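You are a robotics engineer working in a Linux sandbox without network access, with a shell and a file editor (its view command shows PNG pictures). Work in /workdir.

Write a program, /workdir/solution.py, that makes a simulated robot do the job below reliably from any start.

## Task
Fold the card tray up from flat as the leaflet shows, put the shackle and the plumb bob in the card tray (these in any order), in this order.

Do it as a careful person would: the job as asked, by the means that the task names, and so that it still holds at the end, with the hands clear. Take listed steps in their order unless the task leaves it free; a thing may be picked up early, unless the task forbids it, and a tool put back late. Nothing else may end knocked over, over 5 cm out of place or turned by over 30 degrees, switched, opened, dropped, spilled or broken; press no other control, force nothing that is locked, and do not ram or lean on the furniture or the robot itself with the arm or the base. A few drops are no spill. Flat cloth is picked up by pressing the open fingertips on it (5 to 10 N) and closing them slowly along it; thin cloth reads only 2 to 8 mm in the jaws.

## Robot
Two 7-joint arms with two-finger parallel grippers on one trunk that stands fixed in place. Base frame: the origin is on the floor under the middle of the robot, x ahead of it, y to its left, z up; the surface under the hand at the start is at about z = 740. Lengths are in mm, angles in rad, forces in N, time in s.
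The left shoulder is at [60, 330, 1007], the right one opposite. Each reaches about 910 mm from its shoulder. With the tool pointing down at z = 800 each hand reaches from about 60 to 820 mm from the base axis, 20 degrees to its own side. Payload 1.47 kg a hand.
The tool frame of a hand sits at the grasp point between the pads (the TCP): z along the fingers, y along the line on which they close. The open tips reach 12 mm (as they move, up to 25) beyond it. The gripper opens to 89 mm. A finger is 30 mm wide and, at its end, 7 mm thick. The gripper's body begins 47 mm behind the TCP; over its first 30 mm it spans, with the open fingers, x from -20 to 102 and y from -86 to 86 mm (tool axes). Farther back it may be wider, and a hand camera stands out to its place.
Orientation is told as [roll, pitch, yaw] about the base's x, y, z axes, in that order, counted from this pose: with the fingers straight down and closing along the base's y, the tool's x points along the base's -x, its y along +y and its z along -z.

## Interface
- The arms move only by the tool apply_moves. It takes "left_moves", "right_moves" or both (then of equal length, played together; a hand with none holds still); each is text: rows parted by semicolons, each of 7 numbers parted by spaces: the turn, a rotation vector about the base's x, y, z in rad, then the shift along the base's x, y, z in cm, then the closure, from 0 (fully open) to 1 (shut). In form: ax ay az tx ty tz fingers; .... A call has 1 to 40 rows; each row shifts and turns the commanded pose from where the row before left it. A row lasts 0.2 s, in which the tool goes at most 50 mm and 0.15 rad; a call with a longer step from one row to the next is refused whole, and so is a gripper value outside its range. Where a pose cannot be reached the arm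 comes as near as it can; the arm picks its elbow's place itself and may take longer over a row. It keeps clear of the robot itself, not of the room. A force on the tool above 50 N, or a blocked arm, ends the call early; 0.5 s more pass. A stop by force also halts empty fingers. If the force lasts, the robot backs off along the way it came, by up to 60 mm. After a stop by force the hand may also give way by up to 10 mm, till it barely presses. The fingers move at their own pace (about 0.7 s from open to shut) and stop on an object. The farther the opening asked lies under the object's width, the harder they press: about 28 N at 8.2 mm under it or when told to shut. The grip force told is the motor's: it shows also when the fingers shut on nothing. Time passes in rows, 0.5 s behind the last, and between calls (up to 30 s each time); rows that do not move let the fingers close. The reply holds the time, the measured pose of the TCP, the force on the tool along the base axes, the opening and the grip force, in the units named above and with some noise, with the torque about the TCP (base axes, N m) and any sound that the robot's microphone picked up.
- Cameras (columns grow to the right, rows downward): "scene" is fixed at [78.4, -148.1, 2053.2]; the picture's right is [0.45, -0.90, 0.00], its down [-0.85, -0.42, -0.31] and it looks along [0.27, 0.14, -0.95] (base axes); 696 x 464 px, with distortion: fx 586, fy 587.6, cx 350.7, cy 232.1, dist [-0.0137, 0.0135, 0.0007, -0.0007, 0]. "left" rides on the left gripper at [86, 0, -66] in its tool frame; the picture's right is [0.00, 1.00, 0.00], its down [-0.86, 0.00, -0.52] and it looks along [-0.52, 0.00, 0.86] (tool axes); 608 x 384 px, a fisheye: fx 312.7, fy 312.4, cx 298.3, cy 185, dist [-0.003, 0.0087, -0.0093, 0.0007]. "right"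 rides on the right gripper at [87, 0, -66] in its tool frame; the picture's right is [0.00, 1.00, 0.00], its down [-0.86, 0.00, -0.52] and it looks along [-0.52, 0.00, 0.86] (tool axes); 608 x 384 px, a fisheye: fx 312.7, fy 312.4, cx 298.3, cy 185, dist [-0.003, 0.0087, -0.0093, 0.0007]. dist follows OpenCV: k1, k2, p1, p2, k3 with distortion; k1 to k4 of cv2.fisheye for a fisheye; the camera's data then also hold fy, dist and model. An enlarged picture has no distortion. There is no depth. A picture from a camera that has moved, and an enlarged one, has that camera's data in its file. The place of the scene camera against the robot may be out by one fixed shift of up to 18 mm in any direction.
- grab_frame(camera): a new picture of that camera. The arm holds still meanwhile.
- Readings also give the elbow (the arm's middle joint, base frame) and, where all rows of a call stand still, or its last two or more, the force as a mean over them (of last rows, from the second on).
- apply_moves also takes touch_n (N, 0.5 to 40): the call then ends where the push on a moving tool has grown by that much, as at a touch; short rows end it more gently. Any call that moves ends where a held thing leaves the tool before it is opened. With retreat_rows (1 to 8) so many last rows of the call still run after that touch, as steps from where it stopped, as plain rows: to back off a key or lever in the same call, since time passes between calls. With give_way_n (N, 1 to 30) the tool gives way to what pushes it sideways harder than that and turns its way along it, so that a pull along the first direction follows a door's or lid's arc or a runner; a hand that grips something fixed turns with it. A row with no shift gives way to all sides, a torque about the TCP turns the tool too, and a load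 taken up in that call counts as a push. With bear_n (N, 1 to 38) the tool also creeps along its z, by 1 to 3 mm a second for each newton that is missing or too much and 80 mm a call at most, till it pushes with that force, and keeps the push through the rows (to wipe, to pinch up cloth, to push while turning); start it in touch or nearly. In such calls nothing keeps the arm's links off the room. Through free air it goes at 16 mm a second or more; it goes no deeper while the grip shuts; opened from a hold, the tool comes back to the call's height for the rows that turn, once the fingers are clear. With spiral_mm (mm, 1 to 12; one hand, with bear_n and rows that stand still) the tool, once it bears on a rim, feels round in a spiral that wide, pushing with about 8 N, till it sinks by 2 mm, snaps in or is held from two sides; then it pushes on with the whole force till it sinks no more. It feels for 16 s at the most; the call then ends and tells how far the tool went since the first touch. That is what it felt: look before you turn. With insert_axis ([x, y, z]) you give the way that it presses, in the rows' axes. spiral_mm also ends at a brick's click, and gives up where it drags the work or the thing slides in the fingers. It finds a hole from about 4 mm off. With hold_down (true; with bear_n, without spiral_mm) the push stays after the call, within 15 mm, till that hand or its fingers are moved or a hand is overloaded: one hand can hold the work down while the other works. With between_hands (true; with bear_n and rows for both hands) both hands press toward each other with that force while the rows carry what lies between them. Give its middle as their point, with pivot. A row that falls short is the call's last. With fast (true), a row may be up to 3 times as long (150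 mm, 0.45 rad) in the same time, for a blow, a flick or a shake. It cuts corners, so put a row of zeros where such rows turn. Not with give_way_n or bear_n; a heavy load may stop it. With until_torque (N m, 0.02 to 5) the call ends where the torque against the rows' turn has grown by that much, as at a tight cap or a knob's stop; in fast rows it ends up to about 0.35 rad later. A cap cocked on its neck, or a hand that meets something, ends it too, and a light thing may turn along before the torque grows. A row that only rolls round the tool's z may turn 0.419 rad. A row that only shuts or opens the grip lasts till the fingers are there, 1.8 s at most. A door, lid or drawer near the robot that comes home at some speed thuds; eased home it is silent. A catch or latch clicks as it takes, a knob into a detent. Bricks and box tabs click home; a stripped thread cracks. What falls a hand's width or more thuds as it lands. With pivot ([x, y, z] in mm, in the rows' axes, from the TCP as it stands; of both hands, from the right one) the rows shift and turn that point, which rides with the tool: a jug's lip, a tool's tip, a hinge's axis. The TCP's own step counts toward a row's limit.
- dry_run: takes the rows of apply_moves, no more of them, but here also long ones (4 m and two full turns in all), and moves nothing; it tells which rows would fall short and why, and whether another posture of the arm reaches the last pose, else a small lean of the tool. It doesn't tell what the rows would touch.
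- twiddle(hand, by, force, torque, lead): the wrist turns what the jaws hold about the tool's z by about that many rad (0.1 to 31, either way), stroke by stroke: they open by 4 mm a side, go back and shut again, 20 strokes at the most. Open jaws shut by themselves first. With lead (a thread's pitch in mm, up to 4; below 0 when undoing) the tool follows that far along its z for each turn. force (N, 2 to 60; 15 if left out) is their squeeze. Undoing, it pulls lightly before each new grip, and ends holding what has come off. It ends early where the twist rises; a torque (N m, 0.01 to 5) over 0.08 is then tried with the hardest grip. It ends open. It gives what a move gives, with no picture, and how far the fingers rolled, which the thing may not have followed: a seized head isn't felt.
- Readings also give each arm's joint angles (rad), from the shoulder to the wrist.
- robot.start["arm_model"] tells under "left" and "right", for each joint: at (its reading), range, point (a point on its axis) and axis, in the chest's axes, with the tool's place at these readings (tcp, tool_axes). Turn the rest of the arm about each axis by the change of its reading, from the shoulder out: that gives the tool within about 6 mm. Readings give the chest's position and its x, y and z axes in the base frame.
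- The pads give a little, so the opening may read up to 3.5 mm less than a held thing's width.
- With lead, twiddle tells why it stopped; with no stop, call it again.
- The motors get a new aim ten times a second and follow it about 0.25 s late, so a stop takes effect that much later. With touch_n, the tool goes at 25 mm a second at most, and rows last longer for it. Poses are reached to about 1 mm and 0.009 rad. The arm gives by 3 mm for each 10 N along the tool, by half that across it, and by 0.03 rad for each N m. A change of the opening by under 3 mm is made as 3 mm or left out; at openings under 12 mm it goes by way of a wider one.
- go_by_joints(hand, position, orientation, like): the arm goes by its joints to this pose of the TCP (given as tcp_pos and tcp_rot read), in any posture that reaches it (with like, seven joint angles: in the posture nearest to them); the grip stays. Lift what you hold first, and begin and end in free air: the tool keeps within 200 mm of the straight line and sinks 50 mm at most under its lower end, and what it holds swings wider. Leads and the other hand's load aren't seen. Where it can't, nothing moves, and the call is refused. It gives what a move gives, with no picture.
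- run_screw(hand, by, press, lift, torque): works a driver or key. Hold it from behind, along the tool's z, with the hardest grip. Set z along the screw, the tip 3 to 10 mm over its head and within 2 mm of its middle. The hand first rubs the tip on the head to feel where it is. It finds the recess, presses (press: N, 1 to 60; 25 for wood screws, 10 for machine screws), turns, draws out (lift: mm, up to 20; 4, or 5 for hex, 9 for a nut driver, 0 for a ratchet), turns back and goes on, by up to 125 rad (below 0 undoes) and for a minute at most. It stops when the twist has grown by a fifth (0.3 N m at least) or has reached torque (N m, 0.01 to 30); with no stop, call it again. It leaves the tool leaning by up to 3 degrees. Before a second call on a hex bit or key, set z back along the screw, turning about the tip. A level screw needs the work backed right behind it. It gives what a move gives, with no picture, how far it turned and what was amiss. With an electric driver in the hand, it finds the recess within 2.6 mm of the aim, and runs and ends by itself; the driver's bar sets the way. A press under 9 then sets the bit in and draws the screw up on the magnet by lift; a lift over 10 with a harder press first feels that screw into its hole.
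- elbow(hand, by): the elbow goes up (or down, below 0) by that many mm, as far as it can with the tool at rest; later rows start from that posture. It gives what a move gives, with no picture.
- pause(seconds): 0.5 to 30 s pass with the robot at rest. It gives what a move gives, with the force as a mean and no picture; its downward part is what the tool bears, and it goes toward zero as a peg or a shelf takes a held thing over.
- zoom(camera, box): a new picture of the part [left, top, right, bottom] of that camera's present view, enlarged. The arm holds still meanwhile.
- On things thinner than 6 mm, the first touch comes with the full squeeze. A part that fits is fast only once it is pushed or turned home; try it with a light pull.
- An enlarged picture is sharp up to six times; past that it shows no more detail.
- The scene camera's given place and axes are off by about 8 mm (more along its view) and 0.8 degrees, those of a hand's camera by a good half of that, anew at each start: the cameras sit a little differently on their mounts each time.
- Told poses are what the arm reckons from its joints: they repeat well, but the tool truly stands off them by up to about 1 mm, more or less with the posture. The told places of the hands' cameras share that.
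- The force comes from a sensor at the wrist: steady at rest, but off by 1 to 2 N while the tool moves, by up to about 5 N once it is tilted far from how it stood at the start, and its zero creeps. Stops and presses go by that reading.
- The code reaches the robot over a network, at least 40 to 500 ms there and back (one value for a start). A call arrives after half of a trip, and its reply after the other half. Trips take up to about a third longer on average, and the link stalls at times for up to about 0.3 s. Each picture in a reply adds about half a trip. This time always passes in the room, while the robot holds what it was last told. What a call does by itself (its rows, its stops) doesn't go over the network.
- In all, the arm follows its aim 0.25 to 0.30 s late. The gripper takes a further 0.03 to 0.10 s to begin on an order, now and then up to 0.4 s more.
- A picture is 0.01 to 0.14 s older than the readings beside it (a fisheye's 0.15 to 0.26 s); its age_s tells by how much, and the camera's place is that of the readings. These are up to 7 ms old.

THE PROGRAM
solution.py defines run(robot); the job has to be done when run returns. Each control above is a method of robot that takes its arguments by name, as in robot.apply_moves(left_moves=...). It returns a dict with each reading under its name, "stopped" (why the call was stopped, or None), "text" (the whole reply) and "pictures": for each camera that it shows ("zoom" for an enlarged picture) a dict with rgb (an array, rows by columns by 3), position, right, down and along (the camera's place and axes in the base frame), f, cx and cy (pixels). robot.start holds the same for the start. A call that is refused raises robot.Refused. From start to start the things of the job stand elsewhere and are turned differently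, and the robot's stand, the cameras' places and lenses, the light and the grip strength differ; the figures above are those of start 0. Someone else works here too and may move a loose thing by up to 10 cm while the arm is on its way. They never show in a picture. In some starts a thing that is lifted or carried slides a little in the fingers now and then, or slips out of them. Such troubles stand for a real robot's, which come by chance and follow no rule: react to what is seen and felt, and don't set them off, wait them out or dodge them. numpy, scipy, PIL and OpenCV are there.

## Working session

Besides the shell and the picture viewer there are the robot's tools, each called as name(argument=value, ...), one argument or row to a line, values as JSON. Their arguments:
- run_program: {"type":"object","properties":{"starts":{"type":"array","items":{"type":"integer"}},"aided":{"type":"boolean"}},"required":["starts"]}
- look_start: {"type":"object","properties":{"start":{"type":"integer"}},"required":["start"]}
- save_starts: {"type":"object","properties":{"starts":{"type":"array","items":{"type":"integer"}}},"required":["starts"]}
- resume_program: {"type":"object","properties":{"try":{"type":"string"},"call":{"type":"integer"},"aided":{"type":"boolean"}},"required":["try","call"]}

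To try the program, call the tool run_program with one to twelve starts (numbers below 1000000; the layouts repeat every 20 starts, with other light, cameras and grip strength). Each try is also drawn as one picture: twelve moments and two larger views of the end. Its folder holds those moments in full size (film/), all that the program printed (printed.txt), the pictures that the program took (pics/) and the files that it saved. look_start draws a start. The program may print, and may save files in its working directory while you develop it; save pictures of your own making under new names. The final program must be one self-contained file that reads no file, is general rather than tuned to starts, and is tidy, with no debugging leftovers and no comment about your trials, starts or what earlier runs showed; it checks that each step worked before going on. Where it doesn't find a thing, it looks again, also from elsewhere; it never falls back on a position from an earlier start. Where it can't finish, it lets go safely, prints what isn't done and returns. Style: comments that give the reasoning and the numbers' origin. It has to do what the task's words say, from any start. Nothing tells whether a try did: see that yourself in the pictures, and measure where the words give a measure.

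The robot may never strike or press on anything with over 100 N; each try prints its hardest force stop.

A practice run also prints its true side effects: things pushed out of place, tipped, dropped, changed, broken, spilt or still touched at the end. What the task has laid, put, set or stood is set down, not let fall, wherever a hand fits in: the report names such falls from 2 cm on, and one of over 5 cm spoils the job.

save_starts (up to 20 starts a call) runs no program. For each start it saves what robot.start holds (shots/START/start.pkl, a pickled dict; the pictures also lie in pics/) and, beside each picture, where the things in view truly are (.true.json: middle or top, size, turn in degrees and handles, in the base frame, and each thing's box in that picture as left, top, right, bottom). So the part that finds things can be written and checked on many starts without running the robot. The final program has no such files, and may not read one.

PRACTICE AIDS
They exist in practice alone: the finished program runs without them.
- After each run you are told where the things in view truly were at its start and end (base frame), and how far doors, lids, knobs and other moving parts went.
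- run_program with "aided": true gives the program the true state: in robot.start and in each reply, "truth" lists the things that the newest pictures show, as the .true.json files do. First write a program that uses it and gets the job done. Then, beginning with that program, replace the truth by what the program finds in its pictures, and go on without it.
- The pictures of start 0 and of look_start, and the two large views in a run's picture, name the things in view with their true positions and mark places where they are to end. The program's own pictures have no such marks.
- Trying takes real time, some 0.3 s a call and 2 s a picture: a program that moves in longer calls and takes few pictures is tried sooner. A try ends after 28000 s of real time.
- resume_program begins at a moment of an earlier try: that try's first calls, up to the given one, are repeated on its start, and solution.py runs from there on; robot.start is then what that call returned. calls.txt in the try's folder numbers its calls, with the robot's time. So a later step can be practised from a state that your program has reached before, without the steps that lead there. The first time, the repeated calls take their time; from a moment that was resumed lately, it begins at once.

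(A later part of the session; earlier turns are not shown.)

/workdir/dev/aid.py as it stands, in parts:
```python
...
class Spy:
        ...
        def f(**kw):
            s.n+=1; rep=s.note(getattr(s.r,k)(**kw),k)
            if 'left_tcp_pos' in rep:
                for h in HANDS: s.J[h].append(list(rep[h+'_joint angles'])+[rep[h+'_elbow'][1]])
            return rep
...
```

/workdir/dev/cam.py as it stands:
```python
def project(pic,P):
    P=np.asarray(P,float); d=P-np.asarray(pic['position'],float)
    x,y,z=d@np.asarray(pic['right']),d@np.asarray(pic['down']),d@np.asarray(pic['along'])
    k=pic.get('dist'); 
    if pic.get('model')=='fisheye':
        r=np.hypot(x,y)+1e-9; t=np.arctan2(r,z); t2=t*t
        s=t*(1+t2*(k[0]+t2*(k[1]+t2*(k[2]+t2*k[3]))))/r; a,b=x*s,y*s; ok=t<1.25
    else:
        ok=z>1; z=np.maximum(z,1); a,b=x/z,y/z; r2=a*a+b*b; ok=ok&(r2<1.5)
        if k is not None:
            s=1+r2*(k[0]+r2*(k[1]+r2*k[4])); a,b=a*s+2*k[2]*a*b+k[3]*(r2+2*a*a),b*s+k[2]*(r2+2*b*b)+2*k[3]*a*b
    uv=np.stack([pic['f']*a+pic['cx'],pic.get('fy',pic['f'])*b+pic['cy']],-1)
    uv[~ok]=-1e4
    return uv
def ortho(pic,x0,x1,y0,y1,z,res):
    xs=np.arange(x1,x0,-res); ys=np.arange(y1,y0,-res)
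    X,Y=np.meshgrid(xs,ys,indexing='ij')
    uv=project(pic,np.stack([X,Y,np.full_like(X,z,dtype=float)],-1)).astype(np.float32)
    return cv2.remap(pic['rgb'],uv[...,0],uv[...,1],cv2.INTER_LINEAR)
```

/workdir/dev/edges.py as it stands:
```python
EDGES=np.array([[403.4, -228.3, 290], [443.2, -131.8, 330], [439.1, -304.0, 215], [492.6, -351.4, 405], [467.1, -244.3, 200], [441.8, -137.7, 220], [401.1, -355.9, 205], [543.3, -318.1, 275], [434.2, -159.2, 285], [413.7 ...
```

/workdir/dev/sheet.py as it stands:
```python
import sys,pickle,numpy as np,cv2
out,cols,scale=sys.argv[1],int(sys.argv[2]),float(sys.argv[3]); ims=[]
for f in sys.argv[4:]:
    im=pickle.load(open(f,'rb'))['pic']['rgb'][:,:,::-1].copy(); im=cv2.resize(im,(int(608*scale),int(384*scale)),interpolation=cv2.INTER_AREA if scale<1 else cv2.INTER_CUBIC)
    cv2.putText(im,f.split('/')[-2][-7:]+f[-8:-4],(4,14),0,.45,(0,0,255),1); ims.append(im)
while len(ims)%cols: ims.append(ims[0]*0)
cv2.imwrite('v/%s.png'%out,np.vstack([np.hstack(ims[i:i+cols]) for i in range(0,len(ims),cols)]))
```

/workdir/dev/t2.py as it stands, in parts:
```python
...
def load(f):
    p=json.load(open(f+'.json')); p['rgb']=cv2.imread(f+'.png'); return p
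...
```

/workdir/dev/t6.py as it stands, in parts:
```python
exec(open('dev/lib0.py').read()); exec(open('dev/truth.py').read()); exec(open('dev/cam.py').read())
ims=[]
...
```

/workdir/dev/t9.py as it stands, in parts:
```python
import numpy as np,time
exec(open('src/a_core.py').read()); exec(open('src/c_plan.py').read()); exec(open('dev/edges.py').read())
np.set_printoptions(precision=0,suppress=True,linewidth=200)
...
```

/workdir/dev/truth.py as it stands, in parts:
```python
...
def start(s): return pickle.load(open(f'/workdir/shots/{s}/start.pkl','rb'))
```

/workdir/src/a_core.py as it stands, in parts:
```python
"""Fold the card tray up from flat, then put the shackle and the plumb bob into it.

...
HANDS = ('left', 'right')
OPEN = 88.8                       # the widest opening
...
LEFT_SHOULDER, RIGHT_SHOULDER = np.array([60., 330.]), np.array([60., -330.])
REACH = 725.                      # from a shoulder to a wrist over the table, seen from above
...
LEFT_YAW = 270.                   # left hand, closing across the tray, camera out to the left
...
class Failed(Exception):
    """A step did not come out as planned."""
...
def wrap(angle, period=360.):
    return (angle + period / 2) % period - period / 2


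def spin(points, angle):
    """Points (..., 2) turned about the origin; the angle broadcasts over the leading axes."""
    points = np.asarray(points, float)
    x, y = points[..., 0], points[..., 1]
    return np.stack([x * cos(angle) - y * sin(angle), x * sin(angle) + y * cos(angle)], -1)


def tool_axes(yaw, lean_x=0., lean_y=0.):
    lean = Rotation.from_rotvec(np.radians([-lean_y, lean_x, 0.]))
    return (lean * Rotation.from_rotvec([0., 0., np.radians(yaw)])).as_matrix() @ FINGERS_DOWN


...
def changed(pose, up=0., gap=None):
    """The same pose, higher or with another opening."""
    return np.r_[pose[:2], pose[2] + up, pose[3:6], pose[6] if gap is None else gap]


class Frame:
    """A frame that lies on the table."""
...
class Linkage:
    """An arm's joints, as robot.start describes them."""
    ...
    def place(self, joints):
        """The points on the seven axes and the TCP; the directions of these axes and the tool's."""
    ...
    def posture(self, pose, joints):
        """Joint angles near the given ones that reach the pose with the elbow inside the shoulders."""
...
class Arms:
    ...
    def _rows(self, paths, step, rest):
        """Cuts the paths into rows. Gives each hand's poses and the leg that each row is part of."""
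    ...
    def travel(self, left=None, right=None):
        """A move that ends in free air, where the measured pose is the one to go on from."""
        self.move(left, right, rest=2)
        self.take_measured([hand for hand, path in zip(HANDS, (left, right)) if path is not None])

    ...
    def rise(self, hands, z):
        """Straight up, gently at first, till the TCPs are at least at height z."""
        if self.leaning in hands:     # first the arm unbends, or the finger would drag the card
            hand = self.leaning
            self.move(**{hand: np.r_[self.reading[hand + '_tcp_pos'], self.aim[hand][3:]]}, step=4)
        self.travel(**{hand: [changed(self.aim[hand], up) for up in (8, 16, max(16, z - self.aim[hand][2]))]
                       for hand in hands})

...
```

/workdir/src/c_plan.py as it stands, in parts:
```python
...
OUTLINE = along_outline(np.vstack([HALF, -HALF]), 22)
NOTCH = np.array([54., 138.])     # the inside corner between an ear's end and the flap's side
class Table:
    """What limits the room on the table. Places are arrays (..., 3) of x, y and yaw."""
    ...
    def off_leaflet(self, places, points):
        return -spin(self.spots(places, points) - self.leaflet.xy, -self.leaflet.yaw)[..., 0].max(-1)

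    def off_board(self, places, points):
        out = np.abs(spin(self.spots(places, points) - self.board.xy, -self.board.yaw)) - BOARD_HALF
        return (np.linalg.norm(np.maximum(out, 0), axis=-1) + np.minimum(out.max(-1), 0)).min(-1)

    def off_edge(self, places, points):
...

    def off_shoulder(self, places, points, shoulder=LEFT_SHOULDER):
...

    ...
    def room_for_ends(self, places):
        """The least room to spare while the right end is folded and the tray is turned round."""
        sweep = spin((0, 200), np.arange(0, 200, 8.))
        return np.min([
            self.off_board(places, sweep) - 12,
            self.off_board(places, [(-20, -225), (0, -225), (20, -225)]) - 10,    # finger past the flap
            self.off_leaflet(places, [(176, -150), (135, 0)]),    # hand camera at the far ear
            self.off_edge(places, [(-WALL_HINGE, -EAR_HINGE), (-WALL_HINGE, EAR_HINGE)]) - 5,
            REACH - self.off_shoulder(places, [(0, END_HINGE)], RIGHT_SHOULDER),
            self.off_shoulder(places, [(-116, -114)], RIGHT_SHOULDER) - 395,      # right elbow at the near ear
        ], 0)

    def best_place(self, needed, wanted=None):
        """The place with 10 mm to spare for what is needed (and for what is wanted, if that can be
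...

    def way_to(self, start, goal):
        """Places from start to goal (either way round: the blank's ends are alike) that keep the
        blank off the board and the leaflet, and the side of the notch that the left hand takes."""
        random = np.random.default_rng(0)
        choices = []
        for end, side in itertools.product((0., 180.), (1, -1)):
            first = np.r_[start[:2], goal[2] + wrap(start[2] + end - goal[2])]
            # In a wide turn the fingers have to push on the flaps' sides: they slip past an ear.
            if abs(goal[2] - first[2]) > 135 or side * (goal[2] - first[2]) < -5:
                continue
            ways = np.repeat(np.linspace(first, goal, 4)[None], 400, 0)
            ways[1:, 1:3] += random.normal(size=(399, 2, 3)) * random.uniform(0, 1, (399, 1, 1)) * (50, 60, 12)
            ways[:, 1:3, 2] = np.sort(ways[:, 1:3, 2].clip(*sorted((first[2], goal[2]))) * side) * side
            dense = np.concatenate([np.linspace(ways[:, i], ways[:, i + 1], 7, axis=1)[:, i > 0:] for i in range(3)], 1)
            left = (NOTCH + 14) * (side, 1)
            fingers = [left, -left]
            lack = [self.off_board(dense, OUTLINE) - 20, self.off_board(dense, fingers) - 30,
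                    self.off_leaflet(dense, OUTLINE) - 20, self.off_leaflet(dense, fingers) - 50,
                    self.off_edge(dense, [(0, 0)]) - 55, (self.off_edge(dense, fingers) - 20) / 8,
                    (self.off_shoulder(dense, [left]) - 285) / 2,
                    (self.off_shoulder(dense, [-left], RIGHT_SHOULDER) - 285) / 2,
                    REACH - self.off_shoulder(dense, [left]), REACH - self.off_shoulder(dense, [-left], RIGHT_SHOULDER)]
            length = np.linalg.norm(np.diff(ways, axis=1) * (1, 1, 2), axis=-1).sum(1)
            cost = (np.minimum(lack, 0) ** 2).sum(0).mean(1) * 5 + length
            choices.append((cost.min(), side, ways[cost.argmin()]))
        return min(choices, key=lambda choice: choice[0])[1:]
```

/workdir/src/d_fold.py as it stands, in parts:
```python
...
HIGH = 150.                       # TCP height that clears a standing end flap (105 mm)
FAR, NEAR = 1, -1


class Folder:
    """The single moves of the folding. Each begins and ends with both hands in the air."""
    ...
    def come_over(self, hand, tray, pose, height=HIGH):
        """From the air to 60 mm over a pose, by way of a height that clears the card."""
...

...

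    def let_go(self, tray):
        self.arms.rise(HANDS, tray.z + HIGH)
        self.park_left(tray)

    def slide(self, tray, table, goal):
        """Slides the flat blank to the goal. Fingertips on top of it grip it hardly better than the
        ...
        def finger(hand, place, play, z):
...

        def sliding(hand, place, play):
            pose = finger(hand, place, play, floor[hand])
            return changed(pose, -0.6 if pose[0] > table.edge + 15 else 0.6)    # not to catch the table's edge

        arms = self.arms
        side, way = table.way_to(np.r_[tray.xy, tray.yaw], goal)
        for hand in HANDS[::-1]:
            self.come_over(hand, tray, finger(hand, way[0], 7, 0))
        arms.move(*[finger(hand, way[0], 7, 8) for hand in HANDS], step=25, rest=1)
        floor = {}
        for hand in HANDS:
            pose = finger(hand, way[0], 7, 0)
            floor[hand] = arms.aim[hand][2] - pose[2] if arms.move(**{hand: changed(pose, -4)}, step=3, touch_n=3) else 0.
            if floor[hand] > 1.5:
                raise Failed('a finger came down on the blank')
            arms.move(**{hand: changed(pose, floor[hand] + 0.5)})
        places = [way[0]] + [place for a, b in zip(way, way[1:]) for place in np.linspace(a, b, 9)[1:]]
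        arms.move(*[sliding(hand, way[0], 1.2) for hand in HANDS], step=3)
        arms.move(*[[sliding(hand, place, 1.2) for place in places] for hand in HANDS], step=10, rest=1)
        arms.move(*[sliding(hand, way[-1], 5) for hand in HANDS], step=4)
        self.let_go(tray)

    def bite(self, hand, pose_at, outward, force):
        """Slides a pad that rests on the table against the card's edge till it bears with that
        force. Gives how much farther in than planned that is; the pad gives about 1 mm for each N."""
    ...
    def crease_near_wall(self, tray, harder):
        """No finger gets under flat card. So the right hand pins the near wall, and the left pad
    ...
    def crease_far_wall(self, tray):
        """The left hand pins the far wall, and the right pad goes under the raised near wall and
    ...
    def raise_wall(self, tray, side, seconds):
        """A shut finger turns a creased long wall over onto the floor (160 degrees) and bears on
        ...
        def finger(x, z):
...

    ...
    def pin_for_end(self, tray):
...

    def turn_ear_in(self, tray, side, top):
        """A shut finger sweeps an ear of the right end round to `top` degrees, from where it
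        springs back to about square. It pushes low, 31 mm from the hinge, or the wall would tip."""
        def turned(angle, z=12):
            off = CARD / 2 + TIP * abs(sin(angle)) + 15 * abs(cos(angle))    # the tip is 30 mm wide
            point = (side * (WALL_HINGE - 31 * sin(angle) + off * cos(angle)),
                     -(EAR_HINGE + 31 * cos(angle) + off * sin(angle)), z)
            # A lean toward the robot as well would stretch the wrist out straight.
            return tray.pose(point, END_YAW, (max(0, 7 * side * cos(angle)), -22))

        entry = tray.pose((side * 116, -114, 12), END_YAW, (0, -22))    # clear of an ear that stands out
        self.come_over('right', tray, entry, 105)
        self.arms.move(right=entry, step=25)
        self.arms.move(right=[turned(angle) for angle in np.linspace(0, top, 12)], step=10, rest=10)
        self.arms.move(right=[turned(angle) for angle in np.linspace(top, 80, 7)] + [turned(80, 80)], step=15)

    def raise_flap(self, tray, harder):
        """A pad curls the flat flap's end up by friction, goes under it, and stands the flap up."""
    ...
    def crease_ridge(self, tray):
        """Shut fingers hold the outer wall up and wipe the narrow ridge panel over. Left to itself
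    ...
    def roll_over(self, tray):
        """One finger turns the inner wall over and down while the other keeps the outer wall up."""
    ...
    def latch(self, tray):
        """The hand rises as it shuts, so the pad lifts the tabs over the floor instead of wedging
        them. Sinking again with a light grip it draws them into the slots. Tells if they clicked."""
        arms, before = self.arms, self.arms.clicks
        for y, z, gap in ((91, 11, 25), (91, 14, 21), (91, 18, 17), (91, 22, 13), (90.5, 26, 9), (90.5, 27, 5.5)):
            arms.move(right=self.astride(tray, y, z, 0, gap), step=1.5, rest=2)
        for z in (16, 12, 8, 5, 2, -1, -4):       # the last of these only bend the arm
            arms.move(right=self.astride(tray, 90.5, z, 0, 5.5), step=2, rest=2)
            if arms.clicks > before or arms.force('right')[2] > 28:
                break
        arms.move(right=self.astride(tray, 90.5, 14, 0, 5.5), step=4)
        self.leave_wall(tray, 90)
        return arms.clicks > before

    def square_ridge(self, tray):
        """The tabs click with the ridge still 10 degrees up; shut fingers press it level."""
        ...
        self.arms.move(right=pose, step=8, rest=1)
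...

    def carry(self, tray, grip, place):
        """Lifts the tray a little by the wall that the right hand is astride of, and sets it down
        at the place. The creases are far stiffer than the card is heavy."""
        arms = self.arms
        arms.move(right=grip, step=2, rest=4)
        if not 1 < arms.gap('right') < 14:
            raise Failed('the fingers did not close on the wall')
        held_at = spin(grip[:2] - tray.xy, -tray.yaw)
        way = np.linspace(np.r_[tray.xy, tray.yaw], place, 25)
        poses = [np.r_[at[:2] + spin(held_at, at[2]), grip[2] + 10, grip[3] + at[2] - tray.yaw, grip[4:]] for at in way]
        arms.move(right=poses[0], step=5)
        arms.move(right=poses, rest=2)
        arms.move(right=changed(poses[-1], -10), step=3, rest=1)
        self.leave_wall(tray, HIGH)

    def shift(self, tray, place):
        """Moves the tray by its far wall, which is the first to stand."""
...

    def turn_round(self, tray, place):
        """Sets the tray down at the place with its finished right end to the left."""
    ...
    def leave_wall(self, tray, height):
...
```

View /workdir/runs/045_start16/film.png

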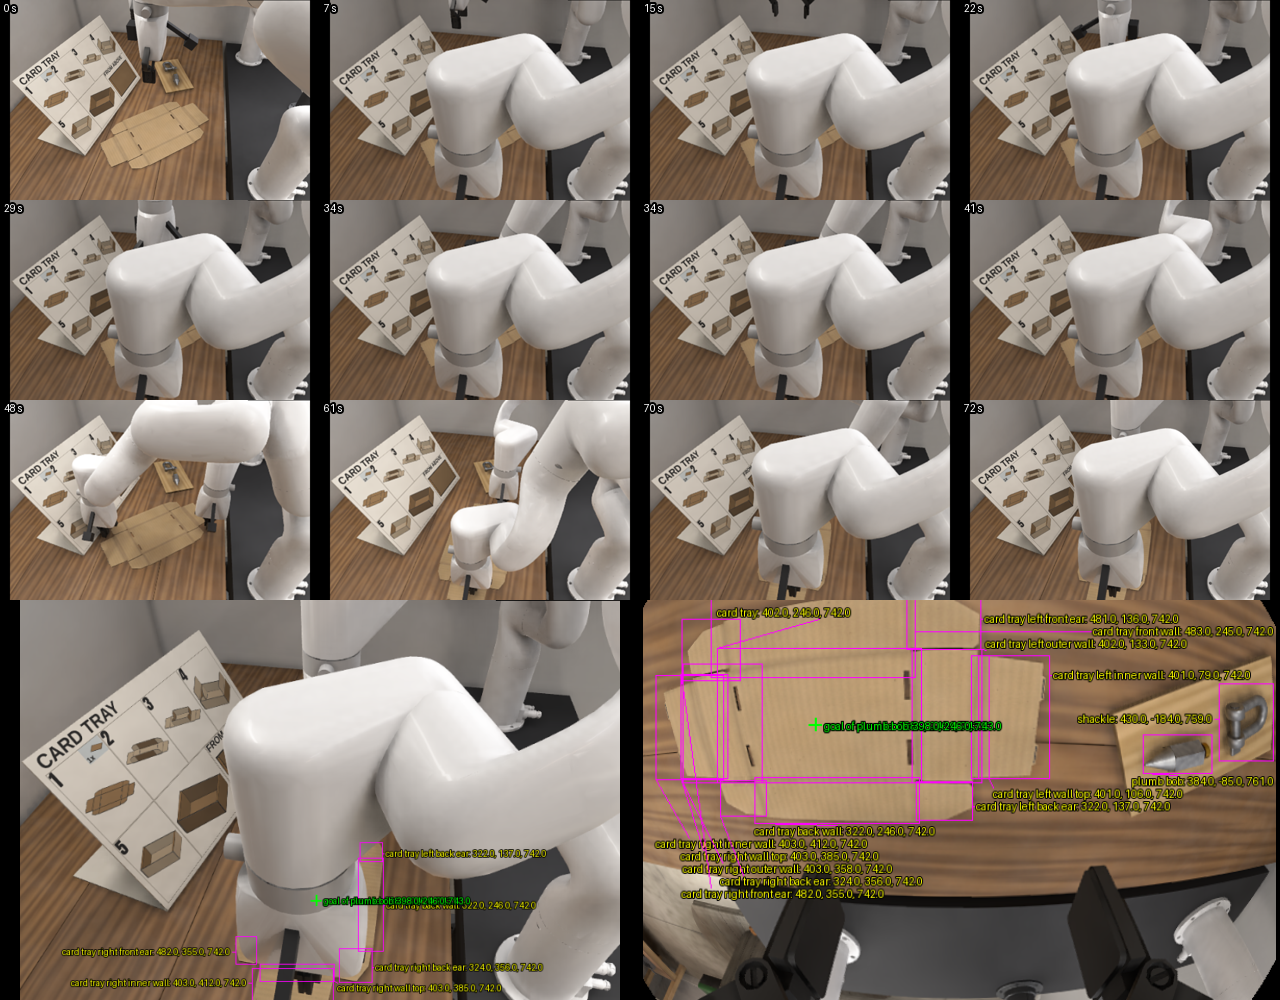

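```bash
cd /workdir; python3 - <<'E'
p='src/c_plan.py'; s=open(p).read()
a=s.index("    def way_to")
s=s[:a]+'''    def lack_for_fingers(self, places, side):
        """The summed squares of the room that is missing for two fingers in the blank's notches."""
        left = (NOTCH + 14) * (side, 1)
        to_left, to_right = self.off_shoulder(places, [left]), self.off_shoulder(places, [-left], RIGHT_SHOULDER)
        room = [self.off_board(places, [left, -left]) - 30, self.off_leaflet(places, [left, -left]) - 45,
                (self.off_edge(places, [left, -left]) - 20) / 10,
                to_left - 255, to_right - 285, REACH - 35 - to_left, REACH - 35 - to_right]
        return (np.minimum(room, 0) ** 2).sum(0)

    def way_to(self, start, goal):
        """Plans three legs from start to goal (either way round: the blank's ends are alike) that
        keep off the board, the leaflet and the table's edge. Gives the side of the notch that the
        left hand takes, and the places as far as that side serves."""
        random = np.random.default_rng(0)
        choices = []
        for turn in wrap(goal[2] - start[2] + np.array([0., 180.])):
            if abs(turn) > 140:
                continue
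            ways = np.repeat(np.linspace(np.r_[start[:2], goal[2] - turn], goal, 4)[None], 800, 0)
            ways[1:, 1:3, :2] += random.normal(size=(799, 2, 2)) * random.uniform(0, 70, (799, 1, 1))
            ways[1:, 1:3, 2] = goal[2] - turn + turn * np.sort(random.uniform(-0.4, 1.4, (799, 2))).clip(0, 1)
            legs, steps = np.linspace(ways[:, :-1], ways[:, 1:], 5, axis=2), np.diff(ways, axis=1)
            room = [self.off_board(legs, OUTLINE) - 20, self.off_leaflet(legs, OUTLINE) - 20,
                    self.off_edge(legs, [(0, 0)]) - 55]
            common = (np.minimum(room, 0) ** 2).sum((0, 2, 3)) / 3 + np.linalg.norm(steps, axis=-1).sum(1)
            # In a turn the fingers have to push on the flaps' sides: they would slip past an ear.
            own = {side: self.lack_for_fingers(legs, side).max(-1) + 1e6 * (side * steps[..., 2] < -3) for side in (1, -1)}
            for sides in itertools.product((1, -1), repeat=3):
                changes = np.flatnonzero(np.diff(sides))
                cost = common + sum(own[side][:, leg] for leg, side in enumerate(sides)) + 250 * len(changes)
                choices.append((cost.min(), sides[0], ways[cost.argmin(), :np.r_[changes, 2][0] + 2]))
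        return min(choices, key=lambda choice: choice[0])[1:]
'''
open(p,'w').write(s)
p='src/d_fold.py'; s=open(p).read()
s=s.replace("""        floor = {}
        for hand in HANDS:
            pose = finger(hand, way[0], 7, 0)
            floor[hand] = arms.aim[hand][2] - pose[2] if arms.move(**{hand: changed(pose, -4)}, step=3, touch_n=3) else 0.
            if floor[hand] > 1.5:
                raise Failed('a finger came down on the blank')
            arms.move(**{hand: changed(pose, floor[hand] + 0.5)})
""","""        floor = {}
        for hand in HANDS:
            pose = finger(hand, way[0], 7, 0)
            touched = arms.move(**{hand: changed(pose, -4)}, step=3, touch_n=3)
            floor[hand] = arms.aim[hand][2] - pose[2] if touched else 0.
            if floor[hand] > 1.5:
                raise Failed('a finger came down on the blank')
            arms.move(**{hand: changed(pose, floor[hand] + 0.5)})
""")
s=s.replace("""        self.let_go(tray)

    def bite""","""        self.let_go(tray)
        return way[-1]

    def bite""")
open(p,'w').write(s)
E
cat > dev/sim.py <<'E'
import numpy as np,time,pickle,sys
for f in('src/a_core.py','src/c_plan.py','src/d_fold.py','src/e_load.py','dev/edges.py'): exec(open(f).read())
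np.set_printoptions(precision=0,suppress=True,linewidth=200)
st=pickle.load(open('shots/0/start.pkl','rb'))
class Fake(Arms):
    def __init__(s):
        s.L={h:Linkage(st,h) for h in HANDS}; s.q={}; s.aim={}; s.clicks=0; s.leaning=None; s.log=[]; s.carrying=False; s.g=8
    def swing(s,hand,pose):
        shoulder, sign = (LEFT_SHOULDER, -1) if hand == 'left' else (RIGHT_SHOULDER, 1)
        b = np.arctan2(*(pose[:2] - shoulder)[::-1])
        s.q[hand]=s.L[hand].posture(pose,np.array([sign*b,0,0,2,0,1.2,sign*(b-np.radians(pose[3]))-np.pi])); s.aim[hand]=pose
    def take_measured(s,h): pass
    def gap(s,h): return s.g
    def force(s,h): return np.zeros(3)
    def lean_on(s,h,f): pass
    def press(s,*a,**k): pass
    def feel_table(s,hand,pose,depth=0): return 7
    def move(s,left=None,right=None,step=40,rest=0,**o):
        paths={h:np.atleast_2d(p) for h,p in zip(HANDS,(left,right)) if p is not None}
        poses,_=s._rows(paths,40,0)
        for h in paths:
            for p in poses[h]:
                q=s.q[h]
                for k in range(3):
                    P,D=s.L[h].place(q); e=np.r_[(p[:3]-P[7])/300,Rotation.from_matrix(tool_axes(*p[3:6])@D[7:]).as_rotvec()]
                    if np.abs(e).max()<2e-3: break
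                    J=np.c_[np.cross(D[:7],P[7]-P[:7])/300,D[:7]]; q=q+J@np.linalg.solve(J.T@J+1e-4*np.eye(6),e)
                s.q[h]=q; s.log.append((h,P[3,1],q[3],q[6],q[2],q[4]))
            s.aim[h]=poses[h][-1]
        return False
    def say(s,tag):
        R=np.array([l[1:] for l in s.log if l[0]=='right']); L=np.array([l[1:] for l in s.log if l[0]=='left'] or [[0,2,0,0,0]]); s.log=[]; o=''
        if R[:,0].min()<-325: o+=' elb%.0f'%R[:,0].min()
        if R[:,1].min()<.6: o+=' R4>%.1f'%R[:,1].min()
        if L[:,1].min()<.6: o+=' L4>%.1f'%L[:,1].min()
        if L[:,1].max()>2.95: o+=' L4<%.2f'%L[:,1].max()
        if abs(R[:,2]).max()>2.8: o+=' R7 %.2f'%abs(R[:,2]).max()
        if abs(R[:,4]).max()>2.0: o+=' R5 %.2f'%abs(R[:,4]).max()
        if o: print('   ',tag,o,end=';')
Folder.bite=lambda *a:0
def view(cam,yaw,lean,z):
    R=tool_axes(yaw,*lean); return np.r_[np.array(cam)+(0,0,z)-R@(87,0,-66),yaw,lean,OPEN]
D={0:((467,109,45),(432,-198,-53),None),2:((471,99,80),(382,-271,-38),None),3:((572,41,-110),(666,-280,88),None),4:((434,123,94),(509,-175,21),(653,266,-85)),5:((394,151,176),(376,-145,-87),(745,163,-87)),6:((354,-24,-109),(404,-305,132),(691,62,-105)),7:((437,122,173),(469,-264,-51),(804,31,-89)),11:((329,248,-115),(409,-191,-43),(637,274,-103)),12:((402,146,-49),(418,-168,21),(663,239,-78)),16:((415,184,40),(407,-135,-155),(676,98,-101)),1:((533,151,149),(470,-193,2),None)}
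for i in map(int,sys.argv[1:]):
    c,b,l=D[i]
    lf=Frame(*(np.array(l[:2])+spin((96.5,0),l[2]-90)),l[2]+90,740) if l else Frame(780,0,0,740)
    T=Table(EDGES[i,2],lf,Frame(*b,740)); A=Fake(); do=Folder(A)
    A.swing('left',np.r_[360,420,1050,LEFT_YAW,0,0,0.])
    def look(tray):
        A.swing('right',view(np.r_[tray.xy+(10,0),320],-180,(-19,0),740)); A.travel(right=view(np.r_[tray.xy+(120,-100),260],-180,(0,0),740))
    g=T.best_place(T.room_for_walls,T.room_for_ends); e=T.best_place(T.room_for_ends); now=np.array([c[0],c[1],c[2]-90.]); print('\n',i,g,e)
    for k in range(4):
        tray=Frame(*now,740); look(tray); t=time.process_time(); side,w=T.way_to(now,g); print('  ',side,w.ravel(),T.lack_for_fingers(w,side),'%.1fs'%(time.process_time()-t)); now=do.slide(tray,T,g); A.say('slide')
        if np.abs(now-g).max()<1: break
    tray=Frame(*g,740)
    for tag,f in(('near',lambda:do.crease_near_wall(tray,0)),('far',lambda:do.crease_far_wall(tray)),('farup',lambda:do.raise_wall(tray,FAR,1)),('nearup',lambda:do.raise_wall(tray,NEAR,1))): look(tray); f(); A.say(tag)
    if T.room_for_ends(g)<0: look(tray); do.shift(tray,e); A.say('shift'); tray=Frame(*e,740)
    look(tray); do.pin_for_end(tray); do.turn_ear_in(tray,FAR,160); do.turn_ear_in(tray,NEAR,160); do.let_go(tray); A.say('ears')
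    look(tray); do.pin_for_end(tray); do.raise_flap(tray,0); do.let_go(tray); A.say('flap')
    look(tray); do.pin_for_end(tray); do.crease_ridge(tray); A.say('ridge'); do.roll_over(tray); A.say('roll'); do.latch(tray); do.square_ridge(tray); do.let_go(tray); A.say('latch')
    look(tray); do.turn_round(tray,e); A.say('turn')
E
time (python3 dev/sim.py 0 2 3 4 5 6 > /tmp/a & python3 dev/sim.py 7 11 12 16 1 > /tmp/b; wait); cat /tmp/a /tmp/b
```

```text
 0 [435. 155.   4.] [435. 155.   4.]
   1 [467. 109. -45. 456. 124. -29. 446. 140. -12. 435. 155.   4.] [0. 0. 0. 0.] 0.2s

 2 [440. 150.   4.] [440. 150.   4.]
   1 [471.  99. -10. 461. 116.  -5. 450. 133.  -1. 440. 150.   4.] [0. 0. 0. 0.] 0.1s

 3 [505. 145.   4.] [485. 150.   4.]
   1 [572.  41. -20. 550.  76. -12. 527. 110.  -4. 505. 145.   4.] [0. 0. 0. 0.] 0.1s
    turn  R4>0.2;
 4 [380. 155.   4.] [390. 155.   0.]
   1 [434. 123.   4. 393. 164.   4. 395. 157.   4. 380. 155.   4.] [0. 0. 0. 0.] 0.1s

 5 [440. 165.   4.] [440. 165.   4.]
   1 [394. 151. -94. 409. 156. -61. 425. 160. -29. 440. 165.   4.] [0. 0. 0. 0.] 0.3s

 6 [395. 175.   0.] [395. 175.   0.]
   -1 [354. -24. -19. 367.  42. -17.] [0. 0.] 0.1s
    slide  elb-333;   1 [367.  42. -17. 376.  86. -11. 386. 131.  -6. 395. 175.   0.] [0. 0. 0. 0.] 0.1s
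    slide  elb-386;
 7 [440. 150.   4.] [440. 150.   4.]
   1 [437. 122. -97. 441. 132. -46. 438. 139. -28. 440. 150.   4.] [0. 1. 0. 0.] 0.2s

 11 [330. 165.   8.] [310. 210.  -4.]
   1 [329. 248. -25. 329. 220. -14. 330. 193.  -3. 330. 165.   8.] [1. 0. 0. 0.] 0.1s
    ears  L4<2.98;    flap  L4<2.98;    ridge  L4<2.98;    latch  L4<2.98;
 12 [380. 195.   4.] [405. 200.   4.]
   1 [402. 146.  41. 415. 144.  41.] [0. 0.] 0.1s
   -1 [415. 144.  41. 424. 170.  14. 406. 175.   4. 380. 195.   4.] [582.   0.   0. 173.] 0.1s
    slide  L4<3.10;
 16 [365. 225.  16.] [370. 225.   0.]
   -1 [415. 184. -50. 399. 196. -50.] [0. 0.] 0.2s
   1 [399. 196. -50. 388. 206. -28. 376. 215.  -6. 365. 225.  16.] [0. 0. 0. 0.] 0.2s
    turn  R4>0.5;
 1 [440. 165.   4.] [440. 165.   4.]
   -1 [ 533.  151. -121.  492.  144. -118.] [0. 6.] 0.2s
   1 [ 492.  144. -118.  476.  148.  -38.  460.  157.  -15.  440.  165.    4.] [0. 5. 0. 0.] 0.2s
real	0m10.067s
user	0m18.212s
sys	0m0.847s
```

```bash
cd /workdir; python3 - <<'E'
p='src/c_plan.py'; s=open(p).read()
s=s.replace("self.off_leaflet(places, [left, -left]) - 45,","(self.off_leaflet(places, [left, -left]) - 45) * 2,")
s=s.replace("to_left - 255, to_right - 285,","(to_left - 255) * 2, (to_right - 330) / 2,")
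s=s.replace("800, 0)","2000, 0)").replace("799","1999")
open(p,'w').write(s)
p='src/d_fold.py'; s=open(p).read()
s=s.replace('''    def let_go(self, tray):
        self.arms.rise(HANDS, tray.z + HIGH)''','''    def let_go(self, tray, height=HIGH):
        self.arms.rise(HANDS, tray.z + height)''')
s=s.replace("self.come_over(hand, tray, finger(hand, way[0], 7, 0))","self.come_over(hand, tray, finger(hand, way[0], 7, 0), LOW)")
s=s.replace("""        self.let_go(tray)
        return way[-1]""","""        self.let_go(tray, LOW)
        return way[-1]""")
s=s.replace("entry, 105)","entry, LOW)").replace("self.leave_wall(tray, HIGH)","self.leave_wall(tray, LOW)").replace("self.leave_wall(tray, 90)","self.leave_wall(tray, LOW)")
s=s.replace("FAR, NEAR = 1, -1\n","LOW = 100.                        # and one that clears the walls (52 mm)\nFAR, NEAR = 1, -1\n")
open(p,'w').write(s)
E
python3 dev/sim.py 3 6 12 16 1; echo; ls runs/045_start5/pic_*.pkl | tail -9 | tr '\n' ' '; python3 dev/sheet.py o 3 0.85 $(ls runs/045_start5/pic_*.pkl | tail -9) runs/045_start5/pic_00[58].pkl runs/045_start5/pic_010.pkl
```

```text
 3 [505. 145.   4.] [485. 150.   4.]
   1 [572.  41. -20. 550.  76. -12. 527. 110.  -4. 505. 145.   4.] [0. 0. 0. 0.] 0.3s
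    turn  R4>0.2;
 6 [395. 175.   0.] [395. 175.   0.]
   -1 [354. -24. -19. 367.  41. -19. 369.  67. -16.] [0. 0. 0.] 0.3s
   1 [369.  67. -16. 378. 103. -11. 386. 139.  -5. 395. 175.   0.] [0. 0. 0. 0.] 0.3s
    slide  elb-358;
 12 [380. 195.   4.] [405. 200.   4.]
   1 [402. 146.  41. 422. 124.  41.] [0. 0.] 0.3s
   -1 [422. 124.  41. 433. 177.  10. 423. 174.   4.] [960.   0.   0.] 0.3s
    slide  L4<3.05;   1 [423. 174.   4. 409. 181.   4. 394. 188.   4. 380. 195.   4.] [0. 0. 0. 0.] 0.3s

 16 [365. 225.  16.] [370. 225.   0.]
   -1 [415. 184. -50. 400. 197. -50.] [0. 0.] 0.5s
   1 [400. 197. -50. 388. 207. -28. 377. 216.  -6. 365. 225.  16.] [0. 0. 0. 0.] 0.5s
    turn  R4>0.6;
 1 [440. 165.   4.] [440. 165.   4.]
   -1 [ 533.  151. -121.  513.  121. -121.] [0. 0.] 0.6s
   1 [ 513.  121. -121.  484.  139.  -36.  465.  155.  -16.  440.  165.    4.] [0. 1. 0. 0.] 0.5s

runs/045_start5/pic_317.pkl runs/045_start5/pic_320.pkl runs/045_start5/pic_323.pkl runs/045_start5/pic_334.pkl runs/045_start5/pic_336.pkl runs/045_start5/pic_339.pkl runs/045_start5/pic_342.pkl runs/045_start5/pic_353.pkl runs/045_start5/pic_355.pkl 
```

View /workdir/v/o.png

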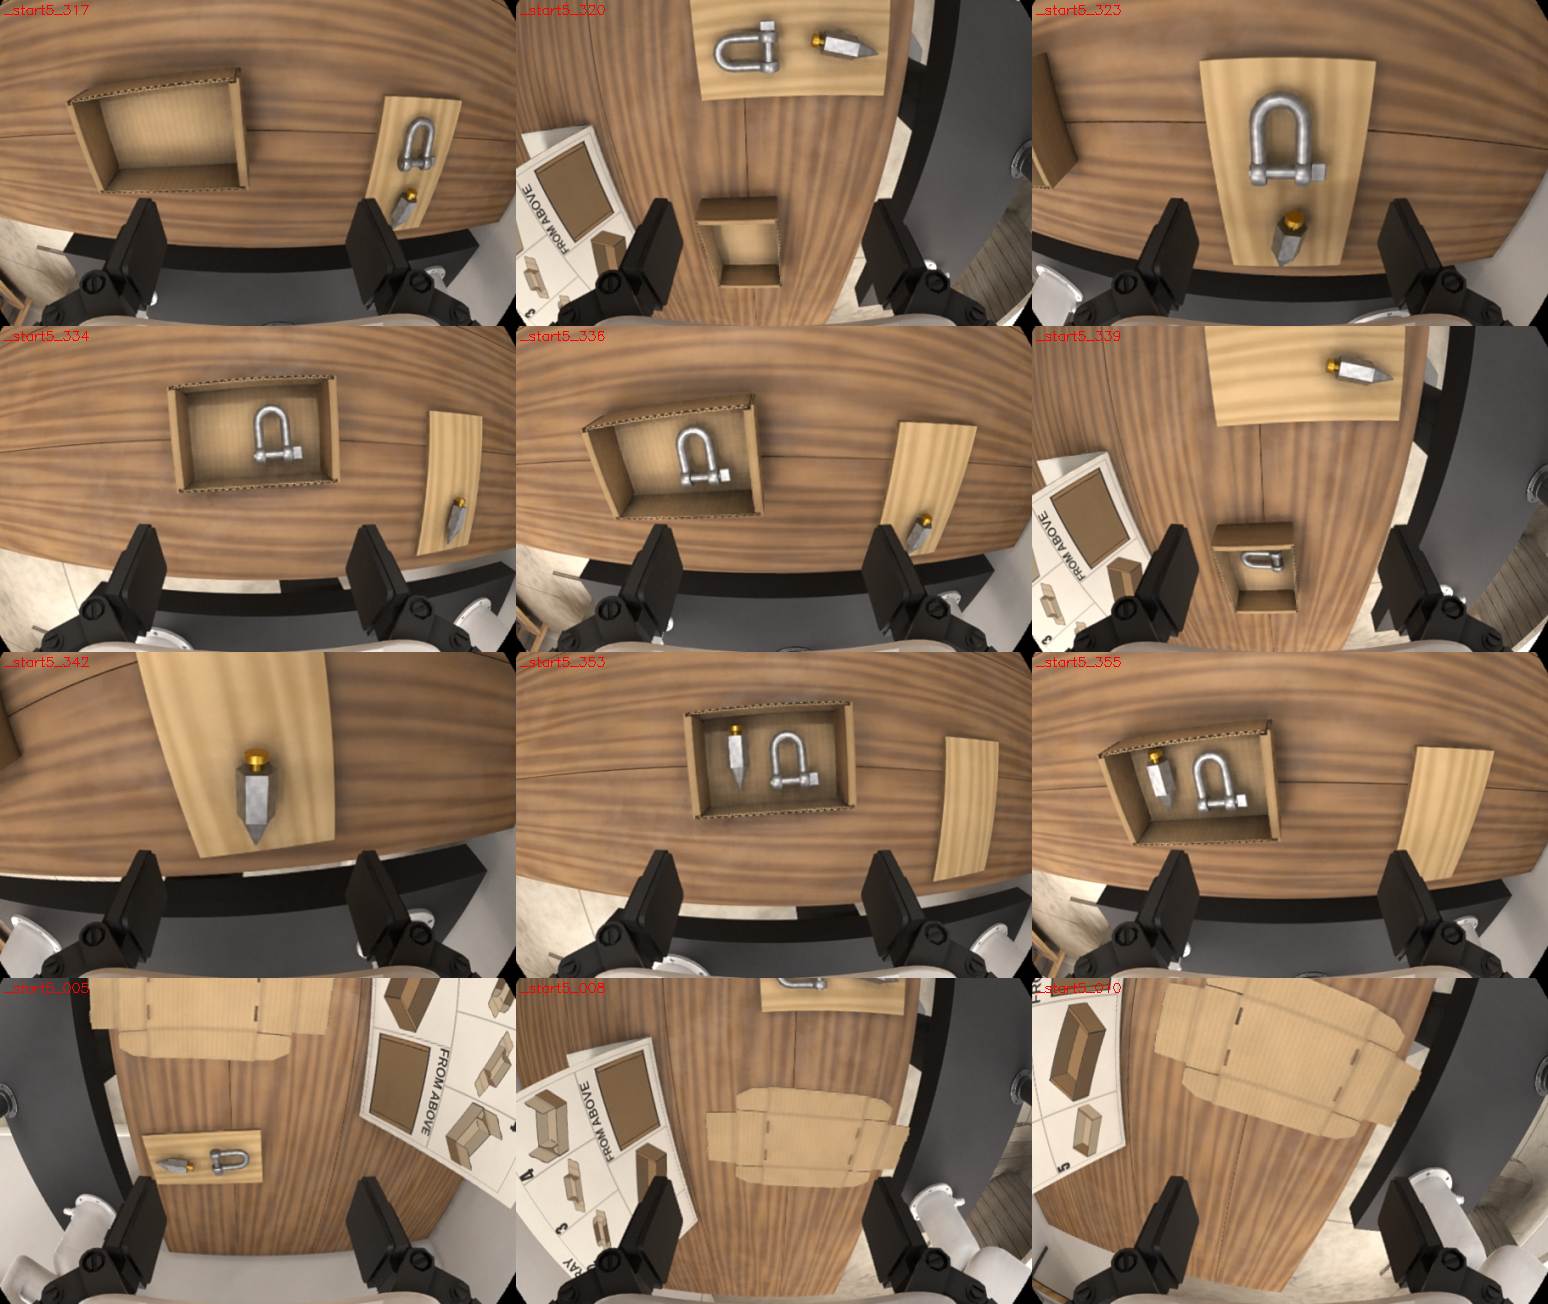

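```bash
cd /workdir; sed -i 's/REACH - self.off_shoulder(places, \[(0, END_HINGE)\], RIGHT_SHOULDER),/REACH - END_HINGE - self.off_shoulder(places, [(0, 0)], RIGHT_SHOULDER),/' src/c_plan.py; cat > dev/t8.py <<'E'
import pickle,glob,sys,numpy as np,cv2
exec(open('src/a_core.py').read()); exec(open('dev/cam.py').read())
rows=[]
for run,k in(('045_start5',19),('045_start5',23),('045_start11',21),('041_start16',24),('039_start36',17),('035_start15',19),('039_start31',17)):
    f=sorted(glob.glob('runs/%s/pic_*.pkl'%run))[k]
    d=pickle.load(open(f,'rb')); T={t['name']:t for t in d['truth']}; c=T['card tray']['centre']
    im=ortho(d['pic'],c[0]-130,c[0]+130,c[1]-220,c[1]+220,740,1.)
    L=np.log(cv2.GaussianBlur(im.astype(np.float32),(0,0),.8)+4); a=L[...,1]-L[...,0]; b=L[...,2]-L[...,1]
    g=lambda h,s:np.repeat(np.uint8(np.clip(80+(h-np.median(h))*s,0,255))[...,None],3,2)
    rows.append(np.hstack([im,g(a,1500),g(a-.5*b,1500),g(a-.85*b,1500)]))
cv2.imwrite('v/o.png',cv2.resize(np.vstack(rows),None,fx=.75,fy=.75,interpolation=cv2.INTER_AREA)[:,:,::-1])
E
python3 dev/t8.py
```

```text
(no output)
```

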